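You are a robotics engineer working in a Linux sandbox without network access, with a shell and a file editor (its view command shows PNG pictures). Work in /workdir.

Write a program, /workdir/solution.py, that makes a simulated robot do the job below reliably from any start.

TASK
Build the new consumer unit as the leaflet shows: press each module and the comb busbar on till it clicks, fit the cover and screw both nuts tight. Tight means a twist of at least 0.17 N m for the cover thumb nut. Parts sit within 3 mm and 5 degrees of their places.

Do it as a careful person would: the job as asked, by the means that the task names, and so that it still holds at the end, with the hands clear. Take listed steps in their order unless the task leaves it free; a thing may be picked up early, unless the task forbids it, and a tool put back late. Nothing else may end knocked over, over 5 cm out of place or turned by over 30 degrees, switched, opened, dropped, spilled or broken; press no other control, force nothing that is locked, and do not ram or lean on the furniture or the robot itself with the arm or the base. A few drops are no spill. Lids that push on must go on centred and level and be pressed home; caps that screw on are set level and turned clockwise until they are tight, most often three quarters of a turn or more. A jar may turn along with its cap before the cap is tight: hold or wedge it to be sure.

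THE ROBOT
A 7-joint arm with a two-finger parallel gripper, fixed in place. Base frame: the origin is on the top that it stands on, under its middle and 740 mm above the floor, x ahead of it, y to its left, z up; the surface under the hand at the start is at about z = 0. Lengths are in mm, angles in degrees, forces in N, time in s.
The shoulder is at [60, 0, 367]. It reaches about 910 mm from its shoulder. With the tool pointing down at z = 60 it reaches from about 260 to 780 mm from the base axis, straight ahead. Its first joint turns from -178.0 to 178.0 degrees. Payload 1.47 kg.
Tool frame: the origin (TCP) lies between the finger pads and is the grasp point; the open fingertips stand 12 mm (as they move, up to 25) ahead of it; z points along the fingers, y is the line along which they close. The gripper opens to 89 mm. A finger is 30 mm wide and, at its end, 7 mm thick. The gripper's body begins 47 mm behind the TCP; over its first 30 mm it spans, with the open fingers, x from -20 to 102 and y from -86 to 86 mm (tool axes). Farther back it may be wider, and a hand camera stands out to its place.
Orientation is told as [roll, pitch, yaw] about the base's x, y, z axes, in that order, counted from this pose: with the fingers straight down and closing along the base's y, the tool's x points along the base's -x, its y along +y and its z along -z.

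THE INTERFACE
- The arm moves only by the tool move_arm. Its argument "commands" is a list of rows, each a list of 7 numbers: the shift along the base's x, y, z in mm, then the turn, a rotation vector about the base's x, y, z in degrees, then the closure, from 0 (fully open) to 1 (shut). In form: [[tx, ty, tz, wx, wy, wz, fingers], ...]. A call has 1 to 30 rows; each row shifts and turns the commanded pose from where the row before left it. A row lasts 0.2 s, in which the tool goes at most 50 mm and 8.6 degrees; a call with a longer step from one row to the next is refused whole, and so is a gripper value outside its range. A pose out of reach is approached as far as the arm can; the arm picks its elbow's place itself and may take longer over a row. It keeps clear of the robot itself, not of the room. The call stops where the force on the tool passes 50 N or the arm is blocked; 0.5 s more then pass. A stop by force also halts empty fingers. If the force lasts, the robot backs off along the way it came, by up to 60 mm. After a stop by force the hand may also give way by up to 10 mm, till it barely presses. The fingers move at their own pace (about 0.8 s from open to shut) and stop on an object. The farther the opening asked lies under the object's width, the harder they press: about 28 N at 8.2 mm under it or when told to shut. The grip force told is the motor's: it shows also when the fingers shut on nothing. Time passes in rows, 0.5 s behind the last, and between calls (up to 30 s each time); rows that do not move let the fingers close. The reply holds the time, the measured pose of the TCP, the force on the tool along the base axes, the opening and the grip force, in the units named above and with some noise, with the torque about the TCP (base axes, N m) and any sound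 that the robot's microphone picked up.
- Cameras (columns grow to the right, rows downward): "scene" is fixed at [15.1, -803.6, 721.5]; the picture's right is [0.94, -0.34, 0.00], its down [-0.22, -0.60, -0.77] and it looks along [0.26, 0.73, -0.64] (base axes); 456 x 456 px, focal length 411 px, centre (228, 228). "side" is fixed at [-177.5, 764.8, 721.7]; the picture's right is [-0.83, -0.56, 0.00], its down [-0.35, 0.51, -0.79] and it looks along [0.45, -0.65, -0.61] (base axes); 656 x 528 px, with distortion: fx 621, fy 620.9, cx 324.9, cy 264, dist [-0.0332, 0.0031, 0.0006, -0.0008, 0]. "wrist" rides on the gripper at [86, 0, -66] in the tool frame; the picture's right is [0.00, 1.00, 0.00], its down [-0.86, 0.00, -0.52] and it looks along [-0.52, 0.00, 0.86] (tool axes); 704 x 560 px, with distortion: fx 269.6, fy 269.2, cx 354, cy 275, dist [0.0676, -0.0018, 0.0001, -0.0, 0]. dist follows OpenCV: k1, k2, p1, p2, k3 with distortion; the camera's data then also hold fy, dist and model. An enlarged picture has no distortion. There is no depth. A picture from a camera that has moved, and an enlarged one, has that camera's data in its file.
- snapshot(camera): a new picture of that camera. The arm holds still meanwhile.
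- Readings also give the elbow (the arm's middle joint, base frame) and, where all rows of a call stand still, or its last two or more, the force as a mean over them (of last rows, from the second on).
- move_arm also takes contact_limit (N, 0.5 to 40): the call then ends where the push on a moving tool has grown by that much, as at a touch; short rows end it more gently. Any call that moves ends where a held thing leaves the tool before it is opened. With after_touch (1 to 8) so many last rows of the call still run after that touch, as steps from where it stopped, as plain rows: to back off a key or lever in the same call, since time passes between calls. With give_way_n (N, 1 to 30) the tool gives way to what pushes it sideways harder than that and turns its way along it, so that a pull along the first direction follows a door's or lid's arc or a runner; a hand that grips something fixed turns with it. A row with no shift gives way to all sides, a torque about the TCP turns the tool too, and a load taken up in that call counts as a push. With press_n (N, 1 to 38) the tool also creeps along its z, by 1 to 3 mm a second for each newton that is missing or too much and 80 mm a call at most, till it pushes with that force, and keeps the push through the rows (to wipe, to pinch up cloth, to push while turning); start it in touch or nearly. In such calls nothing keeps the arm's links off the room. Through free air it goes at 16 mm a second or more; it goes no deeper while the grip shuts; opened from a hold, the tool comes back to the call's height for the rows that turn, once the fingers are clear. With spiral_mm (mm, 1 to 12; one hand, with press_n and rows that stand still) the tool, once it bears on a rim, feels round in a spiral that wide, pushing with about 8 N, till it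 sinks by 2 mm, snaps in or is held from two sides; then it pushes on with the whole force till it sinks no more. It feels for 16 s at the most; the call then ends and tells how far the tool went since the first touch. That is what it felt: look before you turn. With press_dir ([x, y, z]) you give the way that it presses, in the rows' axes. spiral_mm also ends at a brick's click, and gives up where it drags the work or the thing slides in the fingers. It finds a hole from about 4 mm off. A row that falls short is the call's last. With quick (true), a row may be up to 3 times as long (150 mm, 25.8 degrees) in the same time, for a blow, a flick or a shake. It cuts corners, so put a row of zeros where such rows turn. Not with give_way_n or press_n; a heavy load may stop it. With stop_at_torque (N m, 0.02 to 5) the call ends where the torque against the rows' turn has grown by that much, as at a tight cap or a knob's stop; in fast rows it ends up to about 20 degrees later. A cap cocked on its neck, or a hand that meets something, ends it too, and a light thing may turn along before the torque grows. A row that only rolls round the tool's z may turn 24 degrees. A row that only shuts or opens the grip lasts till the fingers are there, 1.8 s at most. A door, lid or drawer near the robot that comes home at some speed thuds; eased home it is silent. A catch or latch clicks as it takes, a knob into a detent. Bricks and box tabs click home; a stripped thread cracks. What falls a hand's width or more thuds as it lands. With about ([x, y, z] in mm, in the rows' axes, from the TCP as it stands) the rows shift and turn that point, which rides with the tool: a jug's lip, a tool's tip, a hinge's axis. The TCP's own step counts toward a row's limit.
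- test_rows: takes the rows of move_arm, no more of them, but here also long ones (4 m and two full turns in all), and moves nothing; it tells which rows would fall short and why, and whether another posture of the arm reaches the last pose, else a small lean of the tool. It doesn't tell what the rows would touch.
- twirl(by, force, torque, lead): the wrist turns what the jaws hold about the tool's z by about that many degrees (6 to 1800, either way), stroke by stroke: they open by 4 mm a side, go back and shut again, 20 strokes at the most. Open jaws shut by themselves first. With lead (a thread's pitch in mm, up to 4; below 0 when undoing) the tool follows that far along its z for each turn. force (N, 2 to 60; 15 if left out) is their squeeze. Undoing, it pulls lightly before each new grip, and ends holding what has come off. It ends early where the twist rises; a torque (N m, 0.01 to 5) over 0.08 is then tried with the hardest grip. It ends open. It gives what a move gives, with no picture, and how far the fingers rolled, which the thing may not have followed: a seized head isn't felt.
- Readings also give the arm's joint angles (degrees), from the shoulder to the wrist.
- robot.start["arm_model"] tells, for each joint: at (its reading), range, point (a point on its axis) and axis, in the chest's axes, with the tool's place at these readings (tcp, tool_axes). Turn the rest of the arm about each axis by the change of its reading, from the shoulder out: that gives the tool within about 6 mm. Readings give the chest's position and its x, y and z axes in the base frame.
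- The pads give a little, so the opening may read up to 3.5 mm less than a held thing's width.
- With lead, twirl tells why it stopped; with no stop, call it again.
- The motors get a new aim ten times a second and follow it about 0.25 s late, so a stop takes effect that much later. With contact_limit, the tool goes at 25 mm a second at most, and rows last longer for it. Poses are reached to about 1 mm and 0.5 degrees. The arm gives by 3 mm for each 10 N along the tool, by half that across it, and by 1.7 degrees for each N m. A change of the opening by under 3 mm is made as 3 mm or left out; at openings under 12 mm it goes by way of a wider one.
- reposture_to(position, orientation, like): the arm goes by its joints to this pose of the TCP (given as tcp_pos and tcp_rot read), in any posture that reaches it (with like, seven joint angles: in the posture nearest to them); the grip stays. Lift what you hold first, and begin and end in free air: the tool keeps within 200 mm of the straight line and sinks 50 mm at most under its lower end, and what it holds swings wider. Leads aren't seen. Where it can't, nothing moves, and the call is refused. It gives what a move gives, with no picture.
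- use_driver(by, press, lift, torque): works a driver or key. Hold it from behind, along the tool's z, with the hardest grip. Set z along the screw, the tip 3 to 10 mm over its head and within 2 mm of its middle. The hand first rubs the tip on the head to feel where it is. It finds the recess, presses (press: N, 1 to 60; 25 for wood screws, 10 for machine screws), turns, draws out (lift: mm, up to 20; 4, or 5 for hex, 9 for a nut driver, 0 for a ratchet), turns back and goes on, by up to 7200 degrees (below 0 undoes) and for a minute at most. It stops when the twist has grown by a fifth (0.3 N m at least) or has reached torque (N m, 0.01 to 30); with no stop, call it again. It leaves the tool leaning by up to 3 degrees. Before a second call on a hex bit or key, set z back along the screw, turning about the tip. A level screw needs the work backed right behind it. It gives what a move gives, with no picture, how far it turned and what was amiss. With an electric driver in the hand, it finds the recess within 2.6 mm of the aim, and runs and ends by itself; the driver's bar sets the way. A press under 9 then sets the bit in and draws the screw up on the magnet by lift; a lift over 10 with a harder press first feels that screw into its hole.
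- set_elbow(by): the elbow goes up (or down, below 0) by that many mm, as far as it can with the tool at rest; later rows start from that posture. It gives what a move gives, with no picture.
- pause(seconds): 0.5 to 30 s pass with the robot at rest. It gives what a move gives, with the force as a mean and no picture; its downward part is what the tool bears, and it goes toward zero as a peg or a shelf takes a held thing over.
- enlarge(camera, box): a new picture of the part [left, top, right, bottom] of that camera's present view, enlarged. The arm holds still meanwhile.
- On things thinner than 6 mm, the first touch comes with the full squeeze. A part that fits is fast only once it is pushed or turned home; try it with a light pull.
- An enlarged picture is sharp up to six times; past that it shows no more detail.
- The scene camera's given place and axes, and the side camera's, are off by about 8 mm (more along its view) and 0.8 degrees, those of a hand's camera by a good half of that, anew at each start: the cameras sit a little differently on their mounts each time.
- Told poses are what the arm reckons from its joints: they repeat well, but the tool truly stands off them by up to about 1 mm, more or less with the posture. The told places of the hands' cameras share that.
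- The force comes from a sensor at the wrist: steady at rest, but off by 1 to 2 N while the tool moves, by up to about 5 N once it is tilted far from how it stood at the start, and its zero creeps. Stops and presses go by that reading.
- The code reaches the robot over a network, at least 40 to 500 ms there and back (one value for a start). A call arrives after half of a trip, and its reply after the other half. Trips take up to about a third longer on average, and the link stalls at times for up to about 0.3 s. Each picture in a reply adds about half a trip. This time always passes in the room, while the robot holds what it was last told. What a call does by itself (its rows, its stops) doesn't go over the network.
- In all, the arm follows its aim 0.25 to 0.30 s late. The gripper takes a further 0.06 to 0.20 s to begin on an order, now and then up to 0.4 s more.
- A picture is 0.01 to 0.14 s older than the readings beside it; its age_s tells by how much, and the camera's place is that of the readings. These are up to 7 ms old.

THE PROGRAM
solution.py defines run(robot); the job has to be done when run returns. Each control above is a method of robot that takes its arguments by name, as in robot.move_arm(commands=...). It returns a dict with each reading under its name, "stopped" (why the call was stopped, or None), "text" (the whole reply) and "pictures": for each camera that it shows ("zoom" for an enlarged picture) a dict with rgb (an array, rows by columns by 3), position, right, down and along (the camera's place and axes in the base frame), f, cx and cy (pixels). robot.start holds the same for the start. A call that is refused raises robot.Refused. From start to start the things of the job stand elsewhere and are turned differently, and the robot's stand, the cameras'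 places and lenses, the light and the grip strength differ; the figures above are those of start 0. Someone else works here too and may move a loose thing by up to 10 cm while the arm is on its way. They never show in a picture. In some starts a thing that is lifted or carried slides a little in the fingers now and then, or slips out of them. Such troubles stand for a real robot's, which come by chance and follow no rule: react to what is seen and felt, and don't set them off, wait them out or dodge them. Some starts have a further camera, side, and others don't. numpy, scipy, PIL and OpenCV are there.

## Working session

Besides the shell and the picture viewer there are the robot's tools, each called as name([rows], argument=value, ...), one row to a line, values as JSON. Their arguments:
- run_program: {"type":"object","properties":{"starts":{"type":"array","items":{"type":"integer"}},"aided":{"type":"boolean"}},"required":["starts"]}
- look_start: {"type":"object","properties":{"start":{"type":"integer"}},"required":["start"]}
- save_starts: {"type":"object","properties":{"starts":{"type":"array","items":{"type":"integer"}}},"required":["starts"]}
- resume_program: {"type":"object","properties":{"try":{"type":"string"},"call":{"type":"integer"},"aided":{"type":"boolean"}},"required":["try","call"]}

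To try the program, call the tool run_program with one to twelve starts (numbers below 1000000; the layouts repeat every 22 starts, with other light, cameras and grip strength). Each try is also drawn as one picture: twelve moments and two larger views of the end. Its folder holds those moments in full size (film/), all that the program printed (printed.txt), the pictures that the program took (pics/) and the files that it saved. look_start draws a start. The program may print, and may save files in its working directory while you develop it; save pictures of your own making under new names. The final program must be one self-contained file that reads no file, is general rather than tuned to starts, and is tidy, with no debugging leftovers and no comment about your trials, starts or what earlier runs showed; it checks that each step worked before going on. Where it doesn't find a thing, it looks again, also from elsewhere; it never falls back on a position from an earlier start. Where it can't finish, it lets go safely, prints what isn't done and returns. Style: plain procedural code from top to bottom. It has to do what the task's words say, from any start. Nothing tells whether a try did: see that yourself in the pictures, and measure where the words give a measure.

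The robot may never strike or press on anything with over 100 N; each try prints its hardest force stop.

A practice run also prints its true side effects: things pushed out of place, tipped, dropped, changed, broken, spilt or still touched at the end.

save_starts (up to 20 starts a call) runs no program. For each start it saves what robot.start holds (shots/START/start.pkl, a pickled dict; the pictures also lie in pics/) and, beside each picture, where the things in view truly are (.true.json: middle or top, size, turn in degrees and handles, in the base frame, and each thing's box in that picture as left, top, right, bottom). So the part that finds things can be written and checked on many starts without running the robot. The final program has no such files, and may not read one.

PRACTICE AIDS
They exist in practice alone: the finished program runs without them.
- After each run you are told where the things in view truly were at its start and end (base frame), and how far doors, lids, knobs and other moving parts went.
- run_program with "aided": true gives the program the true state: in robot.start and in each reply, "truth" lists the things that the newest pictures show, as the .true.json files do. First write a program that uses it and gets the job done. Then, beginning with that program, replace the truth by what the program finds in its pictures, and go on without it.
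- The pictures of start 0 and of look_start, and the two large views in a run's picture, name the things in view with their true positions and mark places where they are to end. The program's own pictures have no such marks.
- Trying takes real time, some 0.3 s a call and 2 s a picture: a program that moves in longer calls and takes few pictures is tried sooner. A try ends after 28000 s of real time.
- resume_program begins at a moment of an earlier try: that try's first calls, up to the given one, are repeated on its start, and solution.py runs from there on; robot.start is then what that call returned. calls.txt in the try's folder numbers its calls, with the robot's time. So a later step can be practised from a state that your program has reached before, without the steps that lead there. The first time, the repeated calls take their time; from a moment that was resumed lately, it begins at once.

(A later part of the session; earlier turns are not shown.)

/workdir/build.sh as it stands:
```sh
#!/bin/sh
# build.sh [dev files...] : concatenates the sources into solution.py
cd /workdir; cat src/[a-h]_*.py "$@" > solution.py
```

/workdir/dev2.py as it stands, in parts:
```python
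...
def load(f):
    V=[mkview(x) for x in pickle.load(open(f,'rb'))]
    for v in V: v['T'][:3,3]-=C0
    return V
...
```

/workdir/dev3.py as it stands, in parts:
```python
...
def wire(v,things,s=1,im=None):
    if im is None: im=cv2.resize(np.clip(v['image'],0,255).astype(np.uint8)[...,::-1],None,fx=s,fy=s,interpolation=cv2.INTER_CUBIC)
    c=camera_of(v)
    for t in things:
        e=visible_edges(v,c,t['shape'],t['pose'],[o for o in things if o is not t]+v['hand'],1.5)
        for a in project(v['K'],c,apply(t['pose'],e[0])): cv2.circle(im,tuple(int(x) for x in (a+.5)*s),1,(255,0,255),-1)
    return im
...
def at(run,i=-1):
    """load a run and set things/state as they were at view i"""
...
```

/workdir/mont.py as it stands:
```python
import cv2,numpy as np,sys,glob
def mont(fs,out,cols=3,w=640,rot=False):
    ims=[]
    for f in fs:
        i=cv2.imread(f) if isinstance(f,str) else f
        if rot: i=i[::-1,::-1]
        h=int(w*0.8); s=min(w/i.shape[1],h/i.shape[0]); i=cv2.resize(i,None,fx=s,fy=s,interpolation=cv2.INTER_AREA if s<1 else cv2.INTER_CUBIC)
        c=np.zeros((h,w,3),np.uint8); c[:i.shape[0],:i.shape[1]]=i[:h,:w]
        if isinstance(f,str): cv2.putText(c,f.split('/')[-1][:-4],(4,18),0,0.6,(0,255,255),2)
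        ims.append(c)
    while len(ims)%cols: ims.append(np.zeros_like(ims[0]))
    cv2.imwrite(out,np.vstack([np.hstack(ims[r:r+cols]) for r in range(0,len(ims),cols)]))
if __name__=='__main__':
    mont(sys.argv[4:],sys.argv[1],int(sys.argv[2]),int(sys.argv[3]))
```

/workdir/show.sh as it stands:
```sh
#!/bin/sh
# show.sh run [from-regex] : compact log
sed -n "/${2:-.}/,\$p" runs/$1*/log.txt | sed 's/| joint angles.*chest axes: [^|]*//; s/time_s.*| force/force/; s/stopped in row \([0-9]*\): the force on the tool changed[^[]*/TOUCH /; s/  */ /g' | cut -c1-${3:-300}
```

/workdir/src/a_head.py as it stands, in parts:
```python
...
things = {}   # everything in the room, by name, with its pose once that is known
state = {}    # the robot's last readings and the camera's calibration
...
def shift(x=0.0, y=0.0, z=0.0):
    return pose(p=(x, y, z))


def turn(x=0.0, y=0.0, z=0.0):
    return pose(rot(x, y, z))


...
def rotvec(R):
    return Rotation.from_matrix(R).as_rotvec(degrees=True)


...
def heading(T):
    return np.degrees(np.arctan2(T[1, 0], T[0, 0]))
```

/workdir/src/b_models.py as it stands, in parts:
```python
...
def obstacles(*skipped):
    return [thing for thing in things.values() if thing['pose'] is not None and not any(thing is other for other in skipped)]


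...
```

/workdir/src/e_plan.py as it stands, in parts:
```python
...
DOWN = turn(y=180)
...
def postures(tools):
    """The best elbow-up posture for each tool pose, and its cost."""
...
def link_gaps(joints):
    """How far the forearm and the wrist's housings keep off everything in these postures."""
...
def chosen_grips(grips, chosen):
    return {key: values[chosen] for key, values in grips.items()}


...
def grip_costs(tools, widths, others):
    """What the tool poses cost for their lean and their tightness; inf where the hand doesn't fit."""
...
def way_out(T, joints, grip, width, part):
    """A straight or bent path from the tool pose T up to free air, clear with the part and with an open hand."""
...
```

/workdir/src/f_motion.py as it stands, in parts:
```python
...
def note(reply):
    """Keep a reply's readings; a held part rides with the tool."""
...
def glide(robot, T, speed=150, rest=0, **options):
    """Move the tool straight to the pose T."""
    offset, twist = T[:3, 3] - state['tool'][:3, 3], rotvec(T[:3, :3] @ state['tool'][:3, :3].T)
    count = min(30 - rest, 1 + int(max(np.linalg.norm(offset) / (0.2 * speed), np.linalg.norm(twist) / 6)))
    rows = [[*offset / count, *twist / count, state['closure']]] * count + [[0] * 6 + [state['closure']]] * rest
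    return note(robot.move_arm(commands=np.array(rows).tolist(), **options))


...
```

View /workdir/v/a.png

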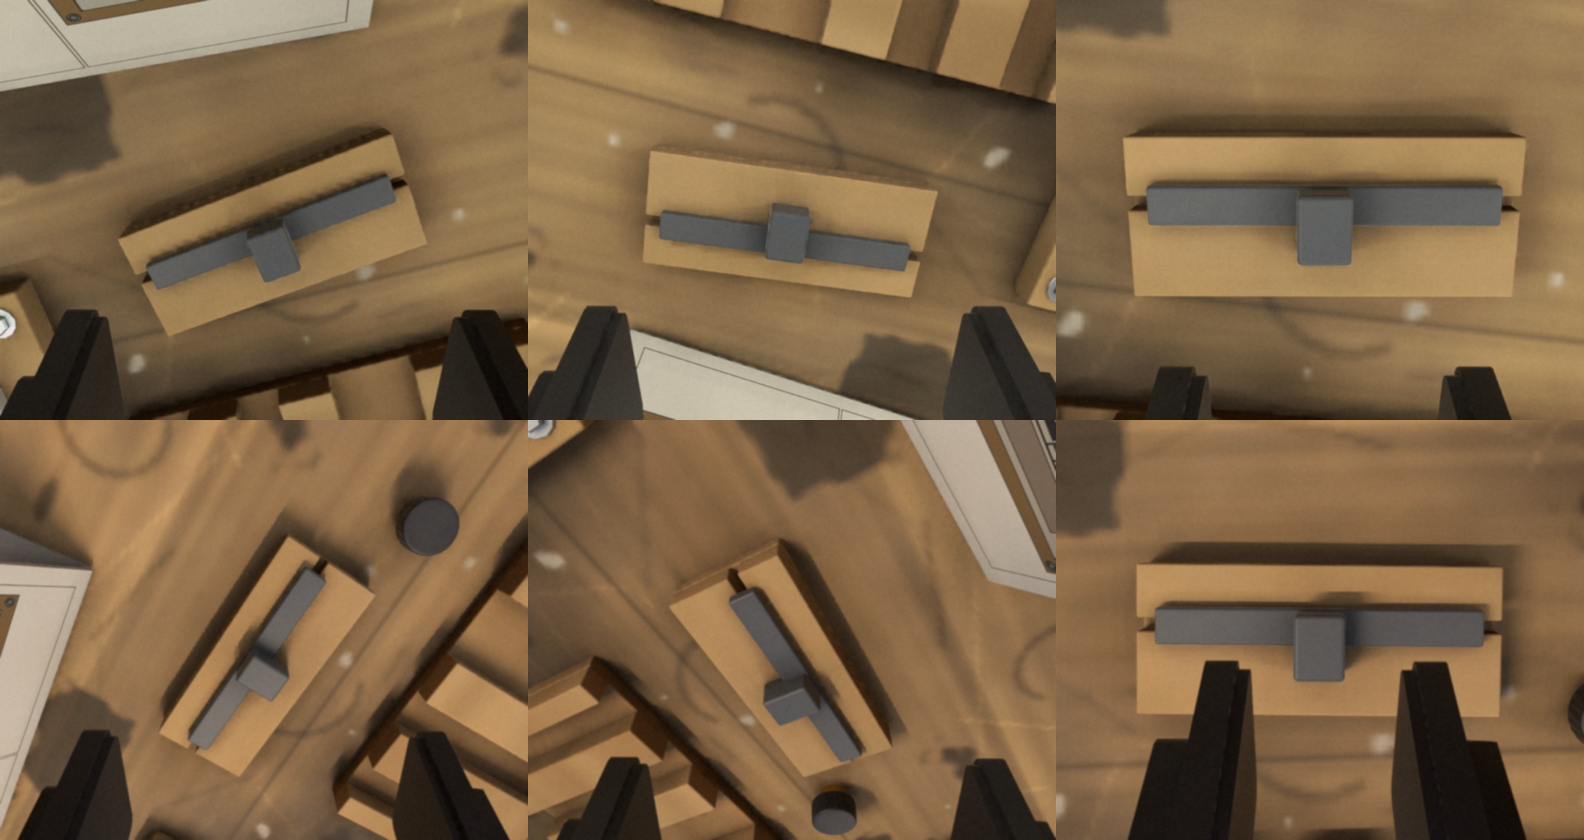

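```bash
cd /workdir && cat > t1.py <<'E'
from dev3 import *
V,t=at('020_start102',19)
part=things['isolator']; grips=part['grips']
seating = (grips['tool'][:, 2, 2] < -np.cos(np.radians(part['lean']))) & (grips['width'] == part['seating_width'])
g=chosen_grips(grips,seating); T=things['unit']['pose']@part['seats'][0]
tools=T@g['tool']; c=grip_costs(tools,g['width'],obstacles(part)); j,e=postures(tools)
for k in range(len(tools)): print(tools[k][:3,3],tools[k][:3,0],round(c[k],2),j[k].round(),round(e[k],2),link_gaps(j[k:k+1]).round())
for z in (60,90,120,160,200,250,300):
    for x in range(200,300,2):
        j,e=postures(np.array([shift(x,0,z)@turn(z=90)@DOWN]))
        if np.isfinite(e[0]): print(z,x,j[0].round()); break
E
python3 t1.py
```

```text
[259.62  13.5  112.83] [0. 1. 0.] 0.26 [  4. -22.  -0. 180.   0.  19. -86.] inf [40.]
[259.63  22.   112.84] [0. 1. 0.] 0.26 [  6. -22.  -0. 180.   0.  19. -84.] inf [40.]
[259.64  30.5  112.84] [0. 1. 0.] 0.26 [  9. -22.  -0. 180.   0.  19. -81.] inf [40.]
[259.62  13.51 110.33] [0. 1. 0.] 0.26 [  4. -21.  -0. 180.   0.  18. -86.] inf [40.]
[259.63  22.01 110.34] [0. 1. 0.] 0.26 [  6. -21.  -0. 180.   0.  18. -84.] inf [40.]
[259.64  30.51 110.34] [0. 1. 0.] 0.26 [  9. -21.  -0. 180.   0.  18. -81.] inf [40.]
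[259.62  13.51 107.83] [0. 1. 0.] 0.26 [  4. -20.  -0. 180.   0.  17. -86.] inf [40.]
[259.63  22.01 107.84] [0. 1. 0.] 0.26 [  6. -20.  -0. 180.   0.  17. -84.] inf [40.]
[259.64  30.51 107.84] [0. 1. 0.] 0.26 [  9. -19.  -0. 180.   0.  17. -81.] inf [40.]
[259.62  13.51 105.83] [0. 1. 0.] 0.26 [  4. -19.  -0. 180.   0.  16. -86.] inf [40.]
[259.63  22.01 105.84] [0. 1. 0.] 0.26 [  6. -19.  -0. 180.   0.  16. -84.] inf [40.]
[259.64  30.51 105.84] [0. 1. 0.] 0.26 [  9. -18.  -0. 180.   0.  16. -81.] inf [40.]
[259.62  13.51 103.83] [0. 1. 0.] 0.26 [  4. -18.  -0. 180.   0.  15. -86.] inf [40.]
[259.63  22.01 103.84] [0. 1. 0.] 0.26 [  6. -18.  -0. 180.   0.  15. -84.] inf [40.]
[259.64  30.51 103.84] [0. 1. 0.] 0.26 [  9. -17.  -0. 180.   0.  15. -81.] inf [40.]
[259.62  13.51 101.33] [0. 1. 0.] 0.26 [  4. -17.  -0. 180.   0.  14. -86.] inf [40.]
[259.63  22.01 101.34] [0. 1. 0.] 0.26 [  6. -17.  -0. 180.   0.  14. -84.] inf [40.]
[259.64  30.51 101.34] [0. 1. 0.] 0.26 [  9. -16.  -0. 180.   0.  14. -81.] inf [40.]
[259.64  30.5  112.84] [-0. -1. -0.] 0.26 [  9. -22.   0. 180.   0.  19.  99.] inf [40.]
[259.63  22.   112.84] [-0. -1. -0.] 0.26 [  6. -22.   0. 180.   0.  19.  96.] inf [40.]
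[259.62  13.5  112.83] [-0. -1. -0.] 0.26 [  4. -22.   0. 180.   0.  19.  94.] inf [40.]
[259.64  30.51 110.34] [-0. -1. -0.] 0.26 [  9. -21.   0. 180.   0.  18.  99.] inf [40.]
[259.63  22.01 110.34] [-0. -1. -0.] 0.26 [  6. -21.   0. 180.   0.  18.  96.] inf [40.]
[259.62  13.51 110.33] [-0. -1. -0.] 0.26 [  4. -21.   0. 180.   0.  18.  94.] inf [40.]
[259.64  30.51 107.84] [-0. -1. -0.] 0.26 [  9. -19.   0. 180.   0.  17.  99.] inf [40.]
[259.63  22.01 107.84] [-0. -1. -0.] 0.26 [  6. -20.   0. 180.   0.  17.  96.] inf [40.]
[259.62  13.51 107.83] [-0. -1. -0.] 0.26 [  4. -20.   0. 180.   0.  17.  94.] inf [40.]
[259.64  30.51 105.84] [-0. -1. -0.] 0.26 [  9. -18.   0. 180.   0.  16.  99.] inf [40.]
[259.63  22.01 105.84] [-0. -1. -0.] 0.26 [  6. -19.   0. 180.   0.  16.  96.] inf [40.]
[259.62  13.51 105.83] [-0. -1. -0.] 0.26 [  4. -19.   0. 180.   0.  16.  94.] inf [40.]
[259.64  30.51 103.84] [-0. -1. -0.] 0.26 [  9. -17.   0. 180.   0.  15.  99.] inf [40.]
[259.63  22.01 103.84] [-0. -1. -0.] 0.26 [  6. -18.   0. 180.   0.  15.  96.] inf [40.]
[259.62  13.51 103.83] [-0. -1. -0.] 0.26 [  4. -18.   0. 180.   0.  15.  94.] inf [40.]
[259.64  30.51 101.34] [-0. -1. -0.] 0.26 [  9. -16.   0. 180.   0.  14.  99.] inf [40.]
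[259.63  22.01 101.34] [-0. -1. -0.] 0.26 [  6. -17.   0. 180.   0.  14.  96.] inf [40.]
[259.62  13.51 101.33] [-0. -1. -0.] 0.26 [  4. -17.   0. 180.   0.  14.  94.] inf [40.]
60 210 [ 27.   8.  -1. 172. 119.   0.  -3.]
90 276 [ -0.  -8.   0. 179.   0.   8.  90.]
120 278 [ -0. -20.   0. 179.   0.  21.  90.]
160 272 [ -0. -36.   0. 179.   0.  37.  90.]
200 254 [ -0. -54.   0. 179.   0.  55.  90.]
250 200 [ -0. -83.   0. 179.   0.  84.  90.]
300 200 [ -0. -80.   0. 170.   0.  90.  90.]
```

```bash
cd /workdir && ./show.sh 020_start101 '===== earth' 200 | head -42; ./show.sh 020_start100 '===== blank' 180 | head -120 | cut -c1-150
```

```text
[93 v25 206s] ===== earth leakage breaker
[97 v27 212s] find earth le [ 359.2 -111.9 17.8] yaw -116 up [1. 0. 0.] 0.77
[97 v27 212s] plan False 45.00 65.00 [13.3 0. 73.9] [-0.9 -0. -0.5] [ 450. -159.9 0. ]
[101 v28 222s] hover earth le [ 358.9 -112.5 17.8] yaw -105 up [1. 0. 0.] 0.89 [0.7 0.1]
[112 v28 238s] grip 35.50 0.10 [-0.4, 0.2, 0.2]
[115 v28 243s] TROUBLE earth leakage breaker the fingers didn't close on it as they should
[120 v30 251s] find earth le [ 358.8 -111.9 17.8] yaw -161 up [ 1. 0. -0.] 0.74
[120 v30 251s] plan False 45.00 65.00 [13.3 0. 73.9] [-0.9 -0. -0.5] [ 450. -159.9 0. ]
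[123 v31 259s] hover earth le [ 358.9 -112.2 17.9] yaw -163 up [ 1. 0. -0.] 0.86 [0.3 0.1]
[130 v31 269s] grip 35.50 0.10 [-0.4, -0.2, 0.2]
[133 v31 274s] TROUBLE earth leakage breaker the fingers didn't close on it as they should
[138 v33 282s] find earth le [ 358.9 -112. 17.9] yaw -159 up [ 1. 0. -0.] 0.73
[138 v33 282s] plan False 45.00 65.00 [13.3 0. 73.9] [-0.9 -0. -0.5] [ 450. -159.9 0. ]
[141 v34 290s] hover earth le [ 358.8 -112.3 17.9] yaw -160 up [ 1. 0. -0.] 0.91 [0.3 0.1]
[148 v34 300s] grip 35.50 0.10 [-0.4, -0.1, 0.1]
[151 v34 306s] TROUBLE earth leakage breaker the fingers didn't close on it as they should
[156 v36 314s] find earth le [ 358.8 -112. 17.9] yaw -164 up [ 1. 0. -0.] 0.75
[156 v36 314s] plan False 45.00 65.00 [13.3 0. 73.9] [-0.9 -0. -0.5] [ 450. -159.9 0. ]
[159 v37 322s] hover earth le [ 359.2 -112.4 17.9] yaw -164 up [ 1. 0. -0.] 0.89 [0.5 0.1]
[167 v37 333s] grip 35.50 0.00 [-0.4, -0.4, 0.2]
[170 v37 339s] TROUBLE earth leakage breaker the fingers didn't close on it as they should
[175 v39 347s] find earth le [ 358.9 -111.9 18. ] yaw -158 up [ 1. 0. -0.] 0.72
[175 v39 347s] plan False 45.00 65.00 [13.3 0. 73.9] [-0.9 -0. -0.5] [ 450. -159.9 0. ]
[178 v40 354s] hover earth le [ 359.3 -112.2 18. ] yaw -160 up [ 1. 0. -0.] 0.88 [0.6 0.1]
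[185 v40 364s] grip 35.50 0.00 [-0.3, -0.4, 0.3]
[188 v40 370s] TROUBLE earth leakage breaker the fingers didn't close on it as they should
[193 v42 378s] find earth le [ 358.7 -112.2 17.9] yaw -167 up [ 1. 0. -0.] 0.73
[193 v42 378s] plan False 45.00 65.00 [13.3 0. 73.9] [-0.9 -0. -0.5] [ 450. -159.9 0. ]
[196 v43 386s] hover earth le [ 358.8 -112.4 17.9] yaw -167 up [ 1. 0. -0.] 0.86 [0.2 0.1]
[204 v43 397s] grip 35.50 0.00 [-0.3, -0.2, 0.3]
[207 v43 403s] TROUBLE earth leakage breaker the fingers didn't close on it as they should
[212 v45 411s] find earth le [ 358.9 -112. 17.9] yaw -167 up [ 1. 0. -0.] 0.75
[212 v45 411s] plan False 45.00 65.00 [13.3 0. 73.9] [-0.9 -0. -0.5] [ 450. -159.9 0. ]
[215 v46 419s] hover earth le [ 359. -112.5 17.9] yaw -172 up [ 1. 0. -0.] 0.86 [0.5 0.1]
[219 v46 429s] grip 44.80 24.80 [-0.9, -0.3, 1.1]
[227 v47 445s] loose 0.56 0.57
[227 v47 445s] in hand 0.56 [-0.4 -0.3 -0.7] [-0.2 -0.1 0.1]
[233 v47 459s] reach TOUCH 4.72
[233 v47 459s] put 0.68
[240 v49 470s] find earth le [ 449.6 -160. 37.1] yaw 0 up [0. 0. 1.] 0.68
[240 v49 470s] plan True 45.00 65.00 [ 8.5 0. 72.2] [ 0. 0. -1.] [309.7 335.3 29.4]
[243 v50 477s] hover earth le [ 449.7 -159.9 37.1] yaw 0 up [-0. -0. 1.] 0.67 [0.1 0.3]
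[355 v81 586s] ===== blanking module
[359 v83 592s] find blanking [203.2 610.3 8.8] yaw -62 up [ 1. -0. 0.] 0.93
[359 v83 592s] plan False 45.00 65.00 [19.3 0. 70.4] [-1. 0. -0.3] [270. 560. 0.]
[362 v84 600s] hover blanking [203.5 609.6 8.8] yaw -74 up [ 1. -0. 0.] 0.65 [0.6 0.4]
[367 v84 611s] grip 44.70 23.80 [0.3, 0.7, 1.3]
[372 v85 619s] in hand 0.85 [-0.9 0. 0.2] [-0.2 0.2 0.2]
[378 v85 630s] reach TOUCH 4.00
[378 v85 630s] put -0.07
[385 v87 639s] find blanking [270.3 559.8 32.9] yaw 179 up [-0. -0. 1.] 0.60
[389 v89 646s] find blanking [270.3 560. 32.9] yaw -1 up [0. 0. 1.] 0.68
[389 v89 646s] plan True 45.00 65.00 [ 8.5 0. 72.2] [ 0. 0. -1.] [310.2 119.4 28.8]
[392 v90 656s] hover blanking [270.2 560. 32.8] yaw 179 up [-0. -0. 1.] 0.43 [0.1 0.1]
[399 v90 668s] grip 44.70 24.90 [0.4, 0.6, 0.5]
[404 v91 675s] in hand 0.86 [-0.5 0.2 -0.2] [ 0.4 -0.4 -0.1]
[404 v91 675s] sight 0.85 [0.1 0.7 0.5] off [ 1.1 -0.6 91.2] [-0.4 -0.5 -0.3]
[409 v91 683s] lowered [0.3 0.6 0.5]
[410 v92 683s] in hand 0.78 [0.3 0.1 0.4] [-0. 0.2 0. ]
[410 v92 683s] sight 0.91 [0.1 0.7 0.4] off [ 1.9 0.7 26.2] [ 0.2 -0. -0.3]
[414 v92 688s] lowered [0.3 0. 0.2]
[415 v93 688s] loose 0.63 0.62
[415 v93 688s] in hand 0.63 [-0.1 -0.1 -0.6] [-0.1 0.1 0. ]
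[415 v93 688s] sight 0.88 [0.5 0.6 0.6] off [-0.1 0. 8.6] [ 0.1 0.1 -0.3]
[415 v93 688s] lowered [-0.1 0. 0.6]
[416 v93 690s] reach TOUCH 3.03
[416 v93 690s] lowered [-0.3 0.4 1. ]
[417 v93 692s] press 14 {} [-3.3, -2.0, 14.2] 
[417 v93 692s] at [-0.5 0.5 0.8]
[418 v93 694s] press 22 {} [-3.6, -2.6, 19.5] 
[418 v93 694s] at [-0.5 0.6 0.7]
[419 v93 696s] SOUND ['heard: snap']
[419 v93 696s] press 30 {} [-7.3, -5.3, 29.3] 
[419 v93 696s] at [-0.6 -0. -0.7]
[420 v93 698s] press 3 {} [-1.2, -0.5, 7.0] 
[427 v95 709s] seated 0.84 [-0.3 1.7 2.4] [-0.3 0.1 -0.1]
[427 v95 709s] TROUBLE blanking module it doesn't sit in its place
[432 v97 714s] find blanking [311.3 119.5 64.1] yaw -90 up [-0. -0. 1.] 0.67
[432 v97 714s] plan True 45.00 65.00 [ 8.5 0. 72.2] [ 0. 0. -1.] [310.2 119.4 28.8]
[435 v98 722s] hover blanking [311.3 118.4 64.1] yaw -92 up [-0. -0. 1.] 0.53 [1. 1.9]
[439 v98 730s] grip 45.30 25.80 [-2.0, 0.7, 0.8]
[440 v98 732s] SOUND ['heard: pop']
[443 v99 734s] in hand 0.84 [-0.1 0.3 2.2] [-0. -0.5 -1.5]
[443 v99 734s] sight 0.86 [0.2 0.7 0.4] off [-0.2 -0.4 88.3] [ 0. -0.4 1.1]
[448 v99 741s] lowered [-0.6 0.3 0.1]
[449 v100 741s] loose 0.61 0.73
[449 v100 741s] in hand 0.61 [ 0.6 -0.4 -0.3] [0. 0.5 1. ]
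[449 v100 741s] sight 0.89 [0.4 0.6 0.4] off [ 0.4 -0. 26.4] [ 0.2 0.7 -1.3]
[452 v100 746s] reach TOUCH 9.37
[453 v100 747s] reach TOUCH 19.34
[453 v100 747s] lowered [ 0.2 0.4 17.3]
[454 v100 752s] press 9 {} [-1.8, -0.1, 8.9] 
[454 v100 752s] at [-0.4 1.7 17.1]
[454 v100 752s] TROUBLE blanking module it caught on its way down to its seat
[456 v101 754s] loose 0.71 0.78
[456 v101 754s] in hand 0.71 [-0.8 0.3 0.1] [ 0.2 -0.4 -0.1]
[456 v101 754s] plan True 45.00 65.00 [ 8.7 -0.7 74.3] [-0. 0. -1.] [310.2 119.4 28.8]
[458 v102 756s] loose 0.80 0.84
[458 v102 756s] in hand 0.80 [-0.4 -0.2 0.1] [ 0.1 -1.6 -0.8]
[458 v102 756s] sight 0.85 [0.1 0.6 0.3] off [ 1.4 -1. 91.2] [-0.2 -1.5 0.7]
[460 v102 761s] lowered [ 0. -0.8 -0.6]
[461 v103 761s] loose 0.69 0.70
[461 v103 761s] in hand 0.69 [ 0.1 0. -0.4] [-0. 0. 0.]
[461 v103 761s] sight 0.88 [0.3 0.9 0.5] off [ 1.7 -1.1 25.6] [-0.1 0.2 0.1]
[464 v103 765s] lowered [ 0.1 -0.6 0.8]
[465 v104 765s] loose 0.54 0.56
[465 v104 765s] in hand 0.54 [ 0.2 -0. 0.2] [ 0.1 -0. 0.1]
[465 v104 765s] sight 0.91 [0.2 0.8 0.6] off [-0. -0.6 8.5] [-0.2 -0.1 -0.2]
[465 v104 765s] lowered [-0. -0.6 0.5]
[466 v104 767s] reach TOUCH 5.05
[466 v104 767s] lowered [-0.2 -0. 3. ]
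[467 v104 769s] SOUND ['heard: snap']
[467 v104 769s] press 14 {} [-2.8, -5.3, 14.0] 
[467 v104 769s] at [ 0.2 -0.2 -0.3]
[468 v104 771s] press 3 {} [0.8, -3.8, 3.5] 
[475 v106 782s] seated 0.81 [-0.2 1.8 2.1] [-0.1 0. -0.2]
[475 v106 782s] TROUBLE blanking module it doesn't sit in its place
[480 v108 788s] find blanking [311.1 119.5 63.7] yaw -90 up [-0. -0. 1.] 0.67
[480 v108 788s] plan True 45.00 65.00 [ 8.5 0. 72.2] [ 0. 0. -1.] [310.2 119.4 28.8]
[483 v109 796s] hover blanking [311.4 118.1 63.8] yaw -93 up [-0. 0. 1.] 0.58 [1.4 2.3]
[488 v109 805s] grip 45.60 25.90 [-2.3, 0.9, 1.3]
[489 v109 806s] SOUND ['heard: pop']
[492 v110 809s] in hand 0.84 [0.4 0.7 1.6] [-0. -0.4 -1.6]
[492 v110 809s] sight 0.87 [0.2 0.9 0.5] off [ 0. -0.7 88.4] [-0.2 -0.4 1.9]
[494 v110 813s] lowered [-0.4 -0. 0.2]
[495 v111 813s] loose 0.63 0.75
[495 v111 813s] in hand 0.63 [ 0.4 -0.1 -0.2] [0.1 0.5 1.1]
[495 v111 813s] sight 0.89 [0.3 0.6 0.5] off [ 0.8 0.1 26.4] [ 0. 0.8 -1.1]
[500 v111 820s] reach TOUCH 9.22
[501 v111 821s] reach TOUCH 19.26
[501 v111 821s] lowered [-0.8 0.6 17.3]
[502 v111 826s] press 9 {} [0.1, -3.7, 8.8] 
[502 v111 826s] at [-0.9 1. 17.2]
[502 v111 826s] TROUBLE blanking module it caught on its way down to its seat
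[504 v112 828s] in hand 0.78 [-1.2 -0. 0.3] [ 0. -1.5 -0.2]
[504 v112 828s] plan True 45.00 65.00 [ 9. -0.6 74.1] [-0. 0. -1.] [310.2 119.4 28.8]
[506 v113 829s] in hand 0.83 [-0.2 0.1 0.1] [-0.1 -0.2 -0. ]
[506 v113 829s] sight 0.87 [0.2 0.8 0.3] off [ 0.4 -0.3 90.9] [ 0.3 -0.3 0.3]
[508 v113 834s] lowered [ 0.3 -0. 0.2]
[509 v114 834s] loose 0.62 0.70
[509 v114 834s] in hand 0.62 [ 1.2 -0.3 -0.4] [0.2 1.4 0.6]
[509 v114 834s] sight 0.89 [0. 0.6 0.5] off [ 0.4 -0.2 26.4] [-0.1 1.6 -0.8]
[514 v114 840s] reach TOUCH 9.15
[515 v114 842s] reach TOUCH 19.15
[515 v114 842s] lowered [-0.4 0.3 17.1]
[516 v114 846s] press 9 {} [-0.6, -0.9, 8.4] 
[516 v114 846s] at [-0.6 1.1 17.1]
[516 v114 846s] TROUBLE blanking module it caught on its way down to its seat
[518 v115 849s] loose 0.71 0.77
[518 v115 849s] in hand 0.71 [-1.4 0.1 0.3] [ 0.1 -1.1 -0.5]
[518 v115 849s] plan True 45.00 65.00 [ 8.5 -0.6 74.1] [-0. 0. -1.] [310.2 119.4 28.8]
[520 v116 850s] loose 0.81 0.84
[520 v116 850s] in hand 0.81 [ 0.1 0.1 -0.2] [-0.1 -1.6 -0.1]
[520 v116 850s] sight 0.87 [-0.1 0.9 0.5] off [ 0.7 -0.8 91. ] [ 0.1 -1.5 -0. ]
[523 v116 857s] lowered [ 0.6 -0.1 -0.3]
[524 v117 857s] loose 0.71 0.71
[524 v117 857s] in hand 0.71 [-0.1 0. -0.1] [-0.1 0. 0. ]
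[524 v117 857s] sight 0.90 [0.4 0.6 0.7] off [ 2.1 0.3 25.6] [ 0.2 -0. 0. ]
[529 v117 864s] lowered [ 0. 0.2 -0.1]
[530 v118 864s] loose 0.54 0.60
[530 v118 864s] in hand 0.54 [ 0. 0. -0.1] [ 0.1 -0. 0. ]
[530 v118 864s] sight 0.90 [0.4 0.9 0.6] off [ 0. -0.1 8. ] [-0.1 -0. 0.2]
```

```bash
cd /workdir && python3 -c "
import pickle
s=pickle.load(open('shots/0/start.pkl','rb'))
m=s['arm_model']
print(type(m), m.keys() if hasattr(m,'keys') else len(m))
print(m)
"; sed -n '98,120p' runs/020_start101/calls.txt | cut -c1-260
```

```text
<class 'dict'> dict_keys(['at', 'range', 'point', 'axis', 'slides', 'tcp', 'tool_axes'])
{'at': [-99.5, -53.66, 67.53, 125.96, 48.43, 84.35, 129.09], 'range': [[-175.0, 175.0], [-116.0, 118.0], [-175.0, 175.0], [-3.0, 181.0], [-175.0, 175.0], [-95.0, 178.0], [-175.0, 175.0]], 'point': [[60.0, 0.0, 0.0], [60.0, 0.0, 0.0], [99.0, 232.8, 173.6], [144.8, 213.1, 189.8], [408.5, -18.2, 207.2], [408.5, -18.2, 207.2], [456.6, -77.0, 110.2]], 'axis': [[0.0, 0.0, 1.0], [0.9863, -0.1651, 0.0], [0.133, 0.7945, 0.5925], [0.4673, 0.477, -0.7444], [0.6294, -0.7708, -0.0987], [0.7746, 0.6325, 0.0001], [-0.0001, 0.0002, -1.0]], 'slides': [False, False, False, False, False, False, False], 'tcp': [456.6, -77.0, -39.6], 'tool_axes': [[-1.0, -0.0025, 0.0001], [-0.0025, 1.0, 0.0002], [-0.0001, 0.0002, -1.0]]}
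98 217.2 s move_arm
99 219.0 s reposture_to
100 221.8 s reposture_to
101 222.1 s enlarge
102 223.6 s move_arm
103 225.7 s move_arm
104 226.9 s move_arm
105 228.2 s move_arm
106 230.2 s move_arm
107 231.3 s move_arm
108 232.4 s move_arm
109 233.5 s move_arm
110 234.6 s move_arm
111 235.6 s move_arm
112 237.5 s move_arm
113 239.4 s move_arm
114 240.8 s move_arm
115 243.0 s move_arm
116 244.5 s move_arm
117 247.9 s reposture_to
118 248.2 s enlarge
119 251.3 s reposture_to
120 251.7 s enlarge
```

```bash
cd /workdir && cat > t1.py <<'E'
from dev3 import *
ims=[]
V,t=at('020_start101',28)
for i in (27,28,31,46,47):
    v=V[i]; print(i,v['joints'],v['tool'][:3,3],v['tool'][:3,2])
    th=dict(things['earth leakage breaker'],pose=v['poses']['earth leakage breaker'])
    ims.append(cv2.resize(wire(v,[th]),(528,420)))
V,t=at('020_start121',-1)
for i in (len(V)-1,):
    v=V[i]; th=dict(things['earth leakage breaker'],pose=v['poses']['earth leakage breaker'])
    ims.append(cv2.resize(wire(v,[th]),(528,420)))
cv2.imwrite('v/a.png',np.vstack([np.hstack(ims[:3]),np.hstack(ims[3:])]))
E
python3 t1.py
```

```text
27 [-16.2  -0.5 -17.2 149.6  12.4  36.4  46.5] [ 359.1 -174.2  154. ] [ 0.    0.15 -0.99]
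28 [ 11.5   1.   10.6 172.   82.2 -28.2 -13.7] [335.3 -83.9 150.9] [ 0.33 -0.37 -0.87]
31 [ -1.7   0.8  23.8 173.   80.1 -28.9 -11.4] [334.2 -84.5 151.8] [ 0.34 -0.37 -0.86]
46 [ -1.1   0.7  23.1 173.1  79.8 -28.8 -11.2] [333.9 -85.1 151.5] [ 0.34 -0.37 -0.86]
47 [-13.5  53.6  -0.7  68.7 -13.  116.2 -13.7] [ 463.8 -160.6  193.5] [-0.87  0.   -0.5 ]
```

View /workdir/v/a.png

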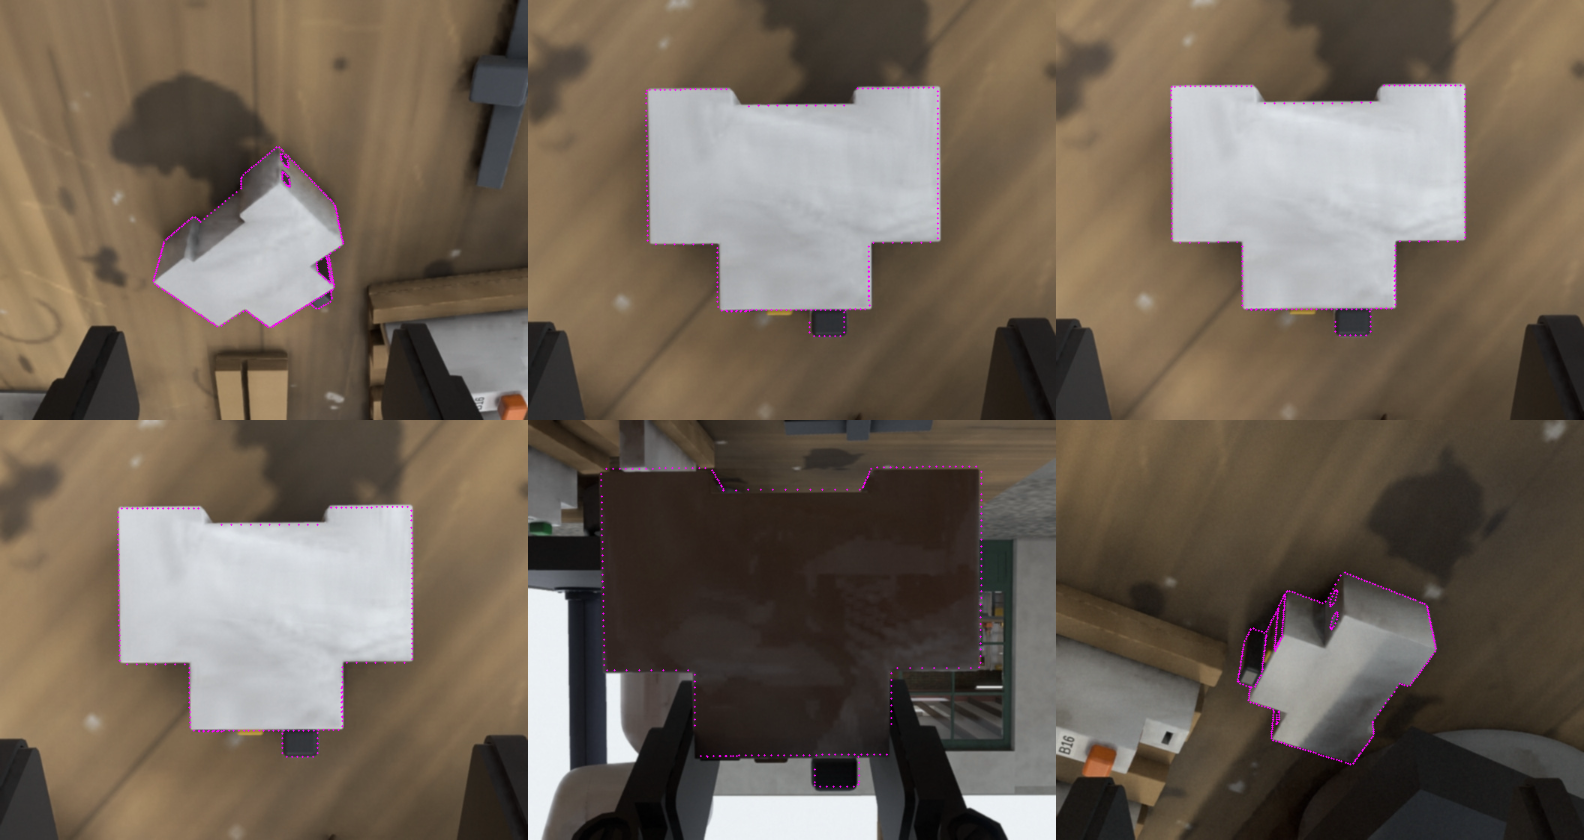

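```bash
cd /workdir && cat src/y_res.py src/y_run.py; cat > src/y_exp.py <<'E'

def run(robot):
    np.set_printoptions(precision=1, suppress=True, linewidth=200)
    state.update(held=None, heard='', closure=1-65/88.7)
    note(robot.start)
    print(state['joints'], state['tool'][:3,3])
    T=state['tool'].copy()
    r=robot.test_rows(commands=[[0,0,-105,0,0,0,state['closure']]]); print(r['text'][:600], [k for k in r])
    for k in range(7):
        r=glide(robot, shift(z=-16*(k+1))@T, 60, rest=1); print(state['joints'], (state['tool']-T)[:3,3], rotvec(state['tool'][:3,:3]@T[:3,:3].T), r['stopped'], r['text'][:100] if 'short' in r['text'] else '')
    print(r['text'])
    glide(robot, shift(z=100)@T)
    for x,y,z in ((260,22,200),(260,22,160),(260,22,135)):
        Tt=shift(x,y,z)@turn(z=90)@DOWN
        angles = Rotation.from_matrix((Tt @ DOWN)[:3, :3]).as_euler('xyz', degrees=True)
        try:
            if z==200: note(robot.reposture_to(position=[x,y,z], orientation=angles.tolist()))
            else: glide(robot,Tt)
            print(state['joints'], state['tool'][:3,3])
        except robot.Refused as e: print(e)
    for dz in (-25,-45,-75):
        print(robot.test_rows(commands=[[0,0,dz,0,0,0,state['closure']]])['text'][:400])
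E
./build.sh src/y_exp.py
```

```text
def restore(robot, run_name, index):
    import pickle
    begin(robot)
    o = pickle.load(open(f'/workdir/runs/{run_name}/o.pkl', 'rb')); v = o['views'][index]
    for k in ('white', 'bench', 'camera_offset', 'lens', 'height_slack'): state[k] = o['state'][k]
    state['mount'], state['built'] = v['mount'], list(o['views'][min(index + 1, len(o['views']) - 1)]['built'])
    for n, t in o['things'].items():
        if n not in things: things[n] = t
        things[n]['pose'] = v['poses'].get(n)
        if 'seat' in t: things[n]['seat'] = t['seat']
    state['closure'] = float(np.clip(1 - state['gap'] / 88.7, 0, 1))
    if v['held']:
        part = things[v['held']]; part.update(in_hand=inv(v['tool']) @ part['pose'], width=part['seating_width']); state['held'] = part
        state['closure'] = 1 - (part['width'] - 10) / 88.7
def run(robot):
    state.update(held=None, heard='', closure=1 - 35 / 88.7)
    note(robot.start)
    g = np.array([80.36, 7.32, 0.04, 168.01, -10.78, -40.57, 1.45])
    def go(like, use=True):
        T = arm(like[None])[0][0]
        angles = Rotation.from_matrix((T @ DOWN)[:3, :3]).as_euler('xyz', degrees=True)
        try:
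            note(robot.reposture_to(position=T[:3, 3].tolist(), orientation=angles.tolist(), **({'like': like.tolist()} if use else {})))
            print('ok', like.round(), state['joints'].round())
        except robot.Refused as e:
            print('refused', like.round(), e)
    q = state['joints']
    T = arm(g[None])[0][0]
    print(robot.test_rows(commands=[[*(T[:3, 3] - state['tool'][:3, 3]), *rotvec(T[:3, :3] @ state['tool'][:3, :3].T), state['closure']]])['text'][:500])
    for f in np.linspace(0, 1, 9)[1:]:
        go(q + f * (g - q))
    T = arm(g[None])[0][0]
    r = glide(robot, T); print(r['text'][:400], apart(T, state['tool']))
```

resume_program(try="020_start101", call=101)

```text
start 101: the program ran to its end; ended at 243 s after 15 calls; force stops 0; side effects: none; picture: runs/021_start101/film.png
truly, at the start (base frame, mm): consumer unit cover middle [492.0, 618.0, 41.0], turned 12.0 degrees; red isolator switch middle [250.0, 725.0, 38.0], turned 94.0 degrees; earth leakage breaker middle [359.0, -111.0, 18.0], turned 30.0 degrees; purple toggle breaker middle [223.0, 92.0, 46.0], turned -82.0 degrees; blue toggle breaker middle [134.0, 479.0, 46.0], turned -112.0 degrees; orange toggle breaker middle [244.0, -59.0, 46.0], turned -82.0 degrees; yellow toggle breaker middle [190.0, 621.0, 46.0], turned -112.0 degrees; green toggle breaker middle [229.0, 48.0, 46.0], turned -82.0 degrees; grey blanking module middle [150.0, 521.0, 41.0], turned -112.0 degrees; comb busbar middle [257.0, -202.0, 8.0], turned 95.0 degrees; cover thumb nut middle [572.0, -13.0, 11.0], turned -112.0 degrees; cover thumb nut middle [470.0, 34.0, 11.0], turned 123.0 degrees; grooved block middle [370.0, 50.0, 8.0], turned -90.0 degrees; consumer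 unit leaflet middle [616.0, 239.0, 133.0], turned -93.0 degrees; slotted stand middle [234.0, 17.0, 11.0], turned -82.0 degrees
truly, at the end (base frame, mm): consumer unit cover middle [492.0, 618.0, 41.0], turned 12.0 degrees; red isolator switch middle [310.0, 372.0, 67.0], turned -90.0 degrees; earth leakage breaker middle [359.0, -111.0, 18.0], turned 30.0 degrees; purple toggle breaker middle [223.0, 92.0, 46.0], turned -82.0 degrees; blue toggle breaker middle [134.0, 479.0, 46.0], turned -112.0 degrees; orange toggle breaker middle [244.0, -59.0, 46.0], turned -82.0 degrees; yellow toggle breaker middle [190.0, 621.0, 46.0], turned -112.0 degrees; green toggle breaker middle [229.0, 48.0, 46.0], turned -82.0 degrees; grey blanking module middle [150.0, 521.0, 41.0], turned -112.0 degrees; comb busbar middle [257.0, -202.0, 8.0], turned 95.0 degrees; cover thumb nut middle [572.0, -13.0, 11.0], turned -112.0 degrees; cover thumb nut middle [470.0, 34.0, 11.0], turned 123.0 degrees; slotted stand middle [234.0, 17.0, 11.0], turned -82.0 degrees; grooved block middle [370.0, 50.0, 8.0], turned -90.0 degrees; consumer unit leaflet middle [616.0, 239.0, 133.0], turned -93.0 degrees
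[ 11.5   1.   10.6 172.   82.2 -28.2 -13.7] [335.4 -84.2 151.1]
would fall short: row 1 (row 1: the arm would meet the robot's body; short by 17.0 mm and 0.0 degrees; another posture of the arm reaches the last pose) ['stopped', 'text', 'would fall short', 'pictures']
[ 10.6   6.1  10.1 174.2  69.1 -31.3  -0.2] [ -0.8   0.  -16.1] [-0.5 -0.1 -0. ] None 
[  8.4  11.2   9.5 174.8  58.9 -34.    8.5] [  0.4   0.1 -32.1] [-0.1  0.1 -0.1] None 
[-16.5  20.2  30.5 173.6  55.4 -43.9   7.5] [ -0.6  -0.3 -47.9] [0.3 0.1 0.1] None 
[-16.7  27.1  28.2 172.4  50.6 -49.3  10.2] [ -0.6  -0.2 -64.7] [0.3 0.1 0.2] None 
[-16.1  33.5  25.9 170.6  47.5 -54.2  11.9] [  1.   -0.4 -79.4] [-0.3 -0.1  0.2] None 
[-27.7  44.8  33.6 167.3  47.5 -64.6   5.5] [ -0.4   0.1 -96.6] [-0.2 -0.1 -0.1] None 
[-30.6  50.7  33.7 165.2  45.2 -68.4   3.5] [  -0.4    0.  -111.4] [ 0.1  0.1 -0.2] None 
time_s: 234.6
tcp_pos: [335.0, -84.2, 39.7]
tcp_rot: [-0.4, 29.5, 131.4]
force: [-0.1, -0.1, 0.1]
torque: [0.02, -0.01, 0.01]
finger_gap: 65.6
grip_force: 0.0
joint angles: [-30.6, 50.7, 33.7, 165.2, 45.2, -68.4, 3.5]
elbow: [293.9, -103.8, 519.0]
joints allow a turn about the tool's z of: [200.0, 0.0]
chest position: [-0.1, 0.0, 367.1]
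chest axes: [[1.0, 0.0, 0.0], [0.0, 1.0, 0.0], [0.0, 0.0, 1.0]]
[ 72.3 -20.3 -53.8 152.8 155.  -42.2 -51. ] [259.9  21.6 199.3]
[ 84.1 -12.4 -69.3 153.8 158.6 -32.6 -56.3] [259.7  22.3 160.5]
[107.  -11.1 -91.6 154.6 155.2 -27.2 -52.5] [260.2  22.2 135.2]
every row is in reach
every row is in reach
every row is in reach
```

```bash
cd /workdir && cat > t1.py <<'E'
from dev3 import *
V,t=at('020_start121',-1)
part=things['earth leakage breaker']; g=part['grips']; print(part['pose'])
for o in obstacles(part): print(o['name'], o['pose'][:3,3], heading(o['pose']))
tools=part['pose']@g['tool']; c=grip_costs(tools,g['width'],obstacles(part)); ok=np.flatnonzero(np.isfinite(c)); print(len(c),len(ok))
j,e=postures(tools[ok])
for n,k in enumerate(ok):
    w=np.isfinite(e[n]) and way_out(tools[k],j[n],g['tool'][k],g['width'][k],part)
    if n%max(1,len(ok)//40)==0 or w: print(g['width'][k],tools[k][:3,3],tools[k][:3,2],tools[k][:3,0],round(c[k],2),j[n].round(),round(e[n],2),link_gaps(j[n:n+1]).round(),bool(w))
E
python3 t1.py | cut -c1-190 | head -80
```

```text
[[  -0.      0.1     1.    129.38]
 [   0.     -1.      0.1  -107.55]
 [   1.      0.      0.     17.77]
 [   0.      0.      0.      1.  ]]
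unit [308.76 299.31   0.33] -89.93251170701802
leaflet [492.39 238.14   2.49] -80.72556503461583
cover [471.29 704.74  -0.03] 104.16498842855042
isolator [308.94 371.35  29.54] -89.9074347343265
purple breaker [243.75  99.74   8.07] -86.4539365769688
blue breaker [195.72 481.16   8.09] -58.30877170477557
orange breaker [255.2  -52.27   8.05] -85.80348742152846
yellow breaker [114.01 613.76   0.28] -57.857631640495505
green breaker [247.    54.     8.05] -85.67073165684408
blanking module [154.01 742.93   8.78] -89.63157091543206
block [335.73  49.85   0.04] -90.0366166451988
busbar [387.98 -69.93   0.27] 34.277444217424105
left nut [428.14 264.2    0.02] -45.011420141197874
right nut [ 402.54 -157.49    0.01] -127.43550034686241
pedestal [0. 0. 0.] 0.0
column [0. 0. 0.] 0.0
stand of the isolator [114.01 613.76  -0.24] -58.36086637245191
stand of the purple breaker [243.72  99.78   0.  ] -85.69619001747965
wall [308.76 299.31   0.33] -89.93251170701802
1792 33
45.9 [ 156.9  -153.79   41.97] [-0.02  0.26 -0.97] [-0.09  0.96  0.26] 0.58 [ -68.   31.   -0.  143. -168.  -21.    5.] 3.03 [40.] False
45.9 [ 156.84 -153.15   39.55] [-0.02  0.26 -0.97] [-0.09  0.96  0.26] 0.63 [ -68.   31.   -0.  143. -168.  -21.    5.] 3.01 [40.] False
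45.9 [ 156.78 -152.51   37.13] [-0.02  0.26 -0.97] [-0.09  0.96  0.26] 0.7 [ -68.   32.   -0.  143. -168.  -21.    4.] 3.0 [40.] False
45.9 [ 156.73 -152.     35.2 ] [-0.02  0.26 -0.97] [-0.09  0.96  0.26] 0.77 [ -68.   32.   -0.  143. -168.  -20.    4.] 2.98 [40.] False
45.9 [ 156.68 -151.49   33.27] [-0.02  0.26 -0.97] [-0.09  0.96  0.26] 0.86 [ -68.   32.   -0.  143. -168.  -20.    4.] 2.97 [40.] False
45.9 [ 156.62 -150.85   30.85] [-0.02  0.26 -0.97] [-0.09  0.96  0.26] 1.02 [-52.  15.   0. 169.  44.  11. 168.] 1.64 [40.] False
45.9 [ 157.45 -159.48   37.22] [-0.05  0.5  -0.87] [-0.08  0.86  0.5 ] 0.71 [ -71.   44.   -0.  128. -169.  -38.    3.] 2.99 [40.] False
45.9 [ 157.34 -158.24   35.05] [-0.05  0.5  -0.87] [-0.08  0.86  0.5 ] 0.73 [ -71.   44.   -0.  128. -169.  -38.    3.] 2.98 [40.] False
45.9 [ 157.22 -157.     32.88] [-0.05  0.5  -0.87] [-0.08  0.86  0.5 ] 0.78 [ -71.   45.   -0.  128. -169.  -37.    3.] 2.97 [40.] False
45.9 [ 157.12 -156.01   31.15] [-0.05  0.5  -0.87] [-0.08  0.86  0.5 ] 0.86 [ -71.   45.   -0.  128. -169.  -37.    3.] 2.96 [40.] False
45.9 [ 157.03 -155.02   29.41] [-0.05  0.5  -0.87] [-0.08  0.86  0.5 ] 1.05 [ -71.   45.   -0.  128. -169.  -37.    3.] 2.95 [40.] False
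45.9 [ 157.87 -163.75   31.15] [-0.07  0.7  -0.71] [-0.07  0.71  0.71] 1.28 [ -72.   58.   -0.  113. -170.  -54.    2.] 3.04 [40.] False
45.9 [ 157.29 -157.75   37.14] [-0.07  0.7  -0.71] [-0.07  0.71  0.71] 1.15 [ -72.   57.   -0.  115. -169.  -54.    2.] 3.02 [40.] False
45.9 [ 157.7  -162.     29.38] [-0.07  0.7  -0.71] [-0.07  0.71  0.71] 1.42 [ -72.   58.   -0.  113. -169.  -54.    2.] 3.03 [40.] False
45.9 [ 157.12 -156.     35.37] [-0.07  0.7  -0.71] [-0.07  0.71  0.71] 1.17 [ -72.   57.   -0.  115. -169.  -53.    2.] 3.01 [40.] False
45.9 [ 157.71 -162.07   31.53] [-0.08  0.86 -0.5 ] [-0.05  0.5   0.86] 1.82 [ -73.   71.   -0.   99. -170.  -70.    2.] 3.1 [40.] False
45.9 [ 157.29 -157.82   38.88] [-0.08  0.86 -0.5 ] [-0.05  0.5   0.86] 1.75 [ -73.   69.   -0.  101. -169.  -69.    2.] 3.08 [40.] False
45.9 [ 157.5  -159.91   30.27] [-0.08  0.86 -0.5 ] [-0.05  0.5   0.86] 1.85 [ -73.   71.   -0.   99. -169.  -69.    2.] 3.09 [40.] False
45.9 [ 157.08 -155.67   37.62] [-0.08  0.86 -0.5 ] [-0.05  0.5   0.86] 1.76 [ -73.   69.   -0.  101. -169.  -69.    2.] 3.07 [40.] False
45.9 [ 157.29 -157.76   29.02] [-0.08  0.86 -0.5 ] [-0.05  0.5   0.86] 1.9 [ -73.   71.   -0.  100. -169.  -69.    2.] 3.08 [40.] False
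45.9 [ 157.29 -157.75   37.14] [-0.07  0.7  -0.71] [ 0.07 -0.71 -0.71] 1.2 [-69.  29.   0. 146.  14.  50.   2.] 0.04 [40.] False
45.9 [ 157.12 -156.     35.37] [-0.07  0.7  -0.71] [ 0.07 -0.71 -0.71] 1.24 [-69.  29.   0. 146.  14.  50.   2.] 0.04 [40.] False
45.9 [ 157.45 -159.48   37.22] [-0.05  0.5  -0.87] [ 0.08 -0.86 -0.5 ] 0.71 [-65.  19.   0. 158.  18.  33.   2.] 0.14 [40.] False
45.9 [ 157.34 -158.24   35.05] [-0.05  0.5  -0.87] [ 0.08 -0.86 -0.5 ] 0.73 [-65.  19.   0. 158.  18.  32.   1.] 0.14 [40.] False
45.9 [ 157.22 -157.     32.88] [-0.05  0.5  -0.87] [ 0.08 -0.86 -0.5 ] 0.78 [-65.  20.   0. 158.  19.  31.   1.] 0.14 [40.] False
45.9 [ 157.12 -156.01   31.15] [-0.05  0.5  -0.87] [ 0.08 -0.86 -0.5 ] 0.86 [-65.  20.   0. 158.  19.  31.   1.] 0.15 [40.] False
45.9 [ 157.03 -155.02   29.41] [-0.05  0.5  -0.87] [ 0.08 -0.86 -0.5 ] 1.05 [-64.  21.   0. 159.  20.  31.   0.] 0.15 [40.] False
45.9 [ 156.9  -153.79   41.97] [-0.02  0.26 -0.97] [ 0.09 -0.96 -0.26] 0.4 [-55.  11.   0. 171.  33.  13.  -4.] 0.68 [40.] False
45.9 [ 156.84 -153.15   39.55] [-0.02  0.26 -0.97] [ 0.09 -0.96 -0.26] 0.41 [-54.  12.   0. 170.  35.  13.  -5.] 0.7 [40.] False
45.9 [ 156.78 -152.51   37.13] [-0.02  0.26 -0.97] [ 0.09 -0.96 -0.26] 0.43 [-54.  13.   0. 170.  38.  12.  -7.] 0.71 [40.] False
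45.9 [ 156.73 -152.     35.2 ] [-0.02  0.26 -0.97] [ 0.09 -0.96 -0.26] 0.44 [-53.  14.   0. 170.  40.  12.  -8.] 0.72 [40.] False
45.9 [ 156.68 -151.49   33.27] [-0.02  0.26 -0.97] [ 0.09 -0.96 -0.26] 0.48 [-53.  14.   0. 169.  42.  12. -10.] 0.74 [40.] False
45.9 [ 156.62 -150.85   30.85] [-0.02  0.26 -0.97] [ 0.09 -0.96 -0.26] 0.56 [-52.  15.   0. 169.  44.  11. -12.] 0.75 [40.] False
```

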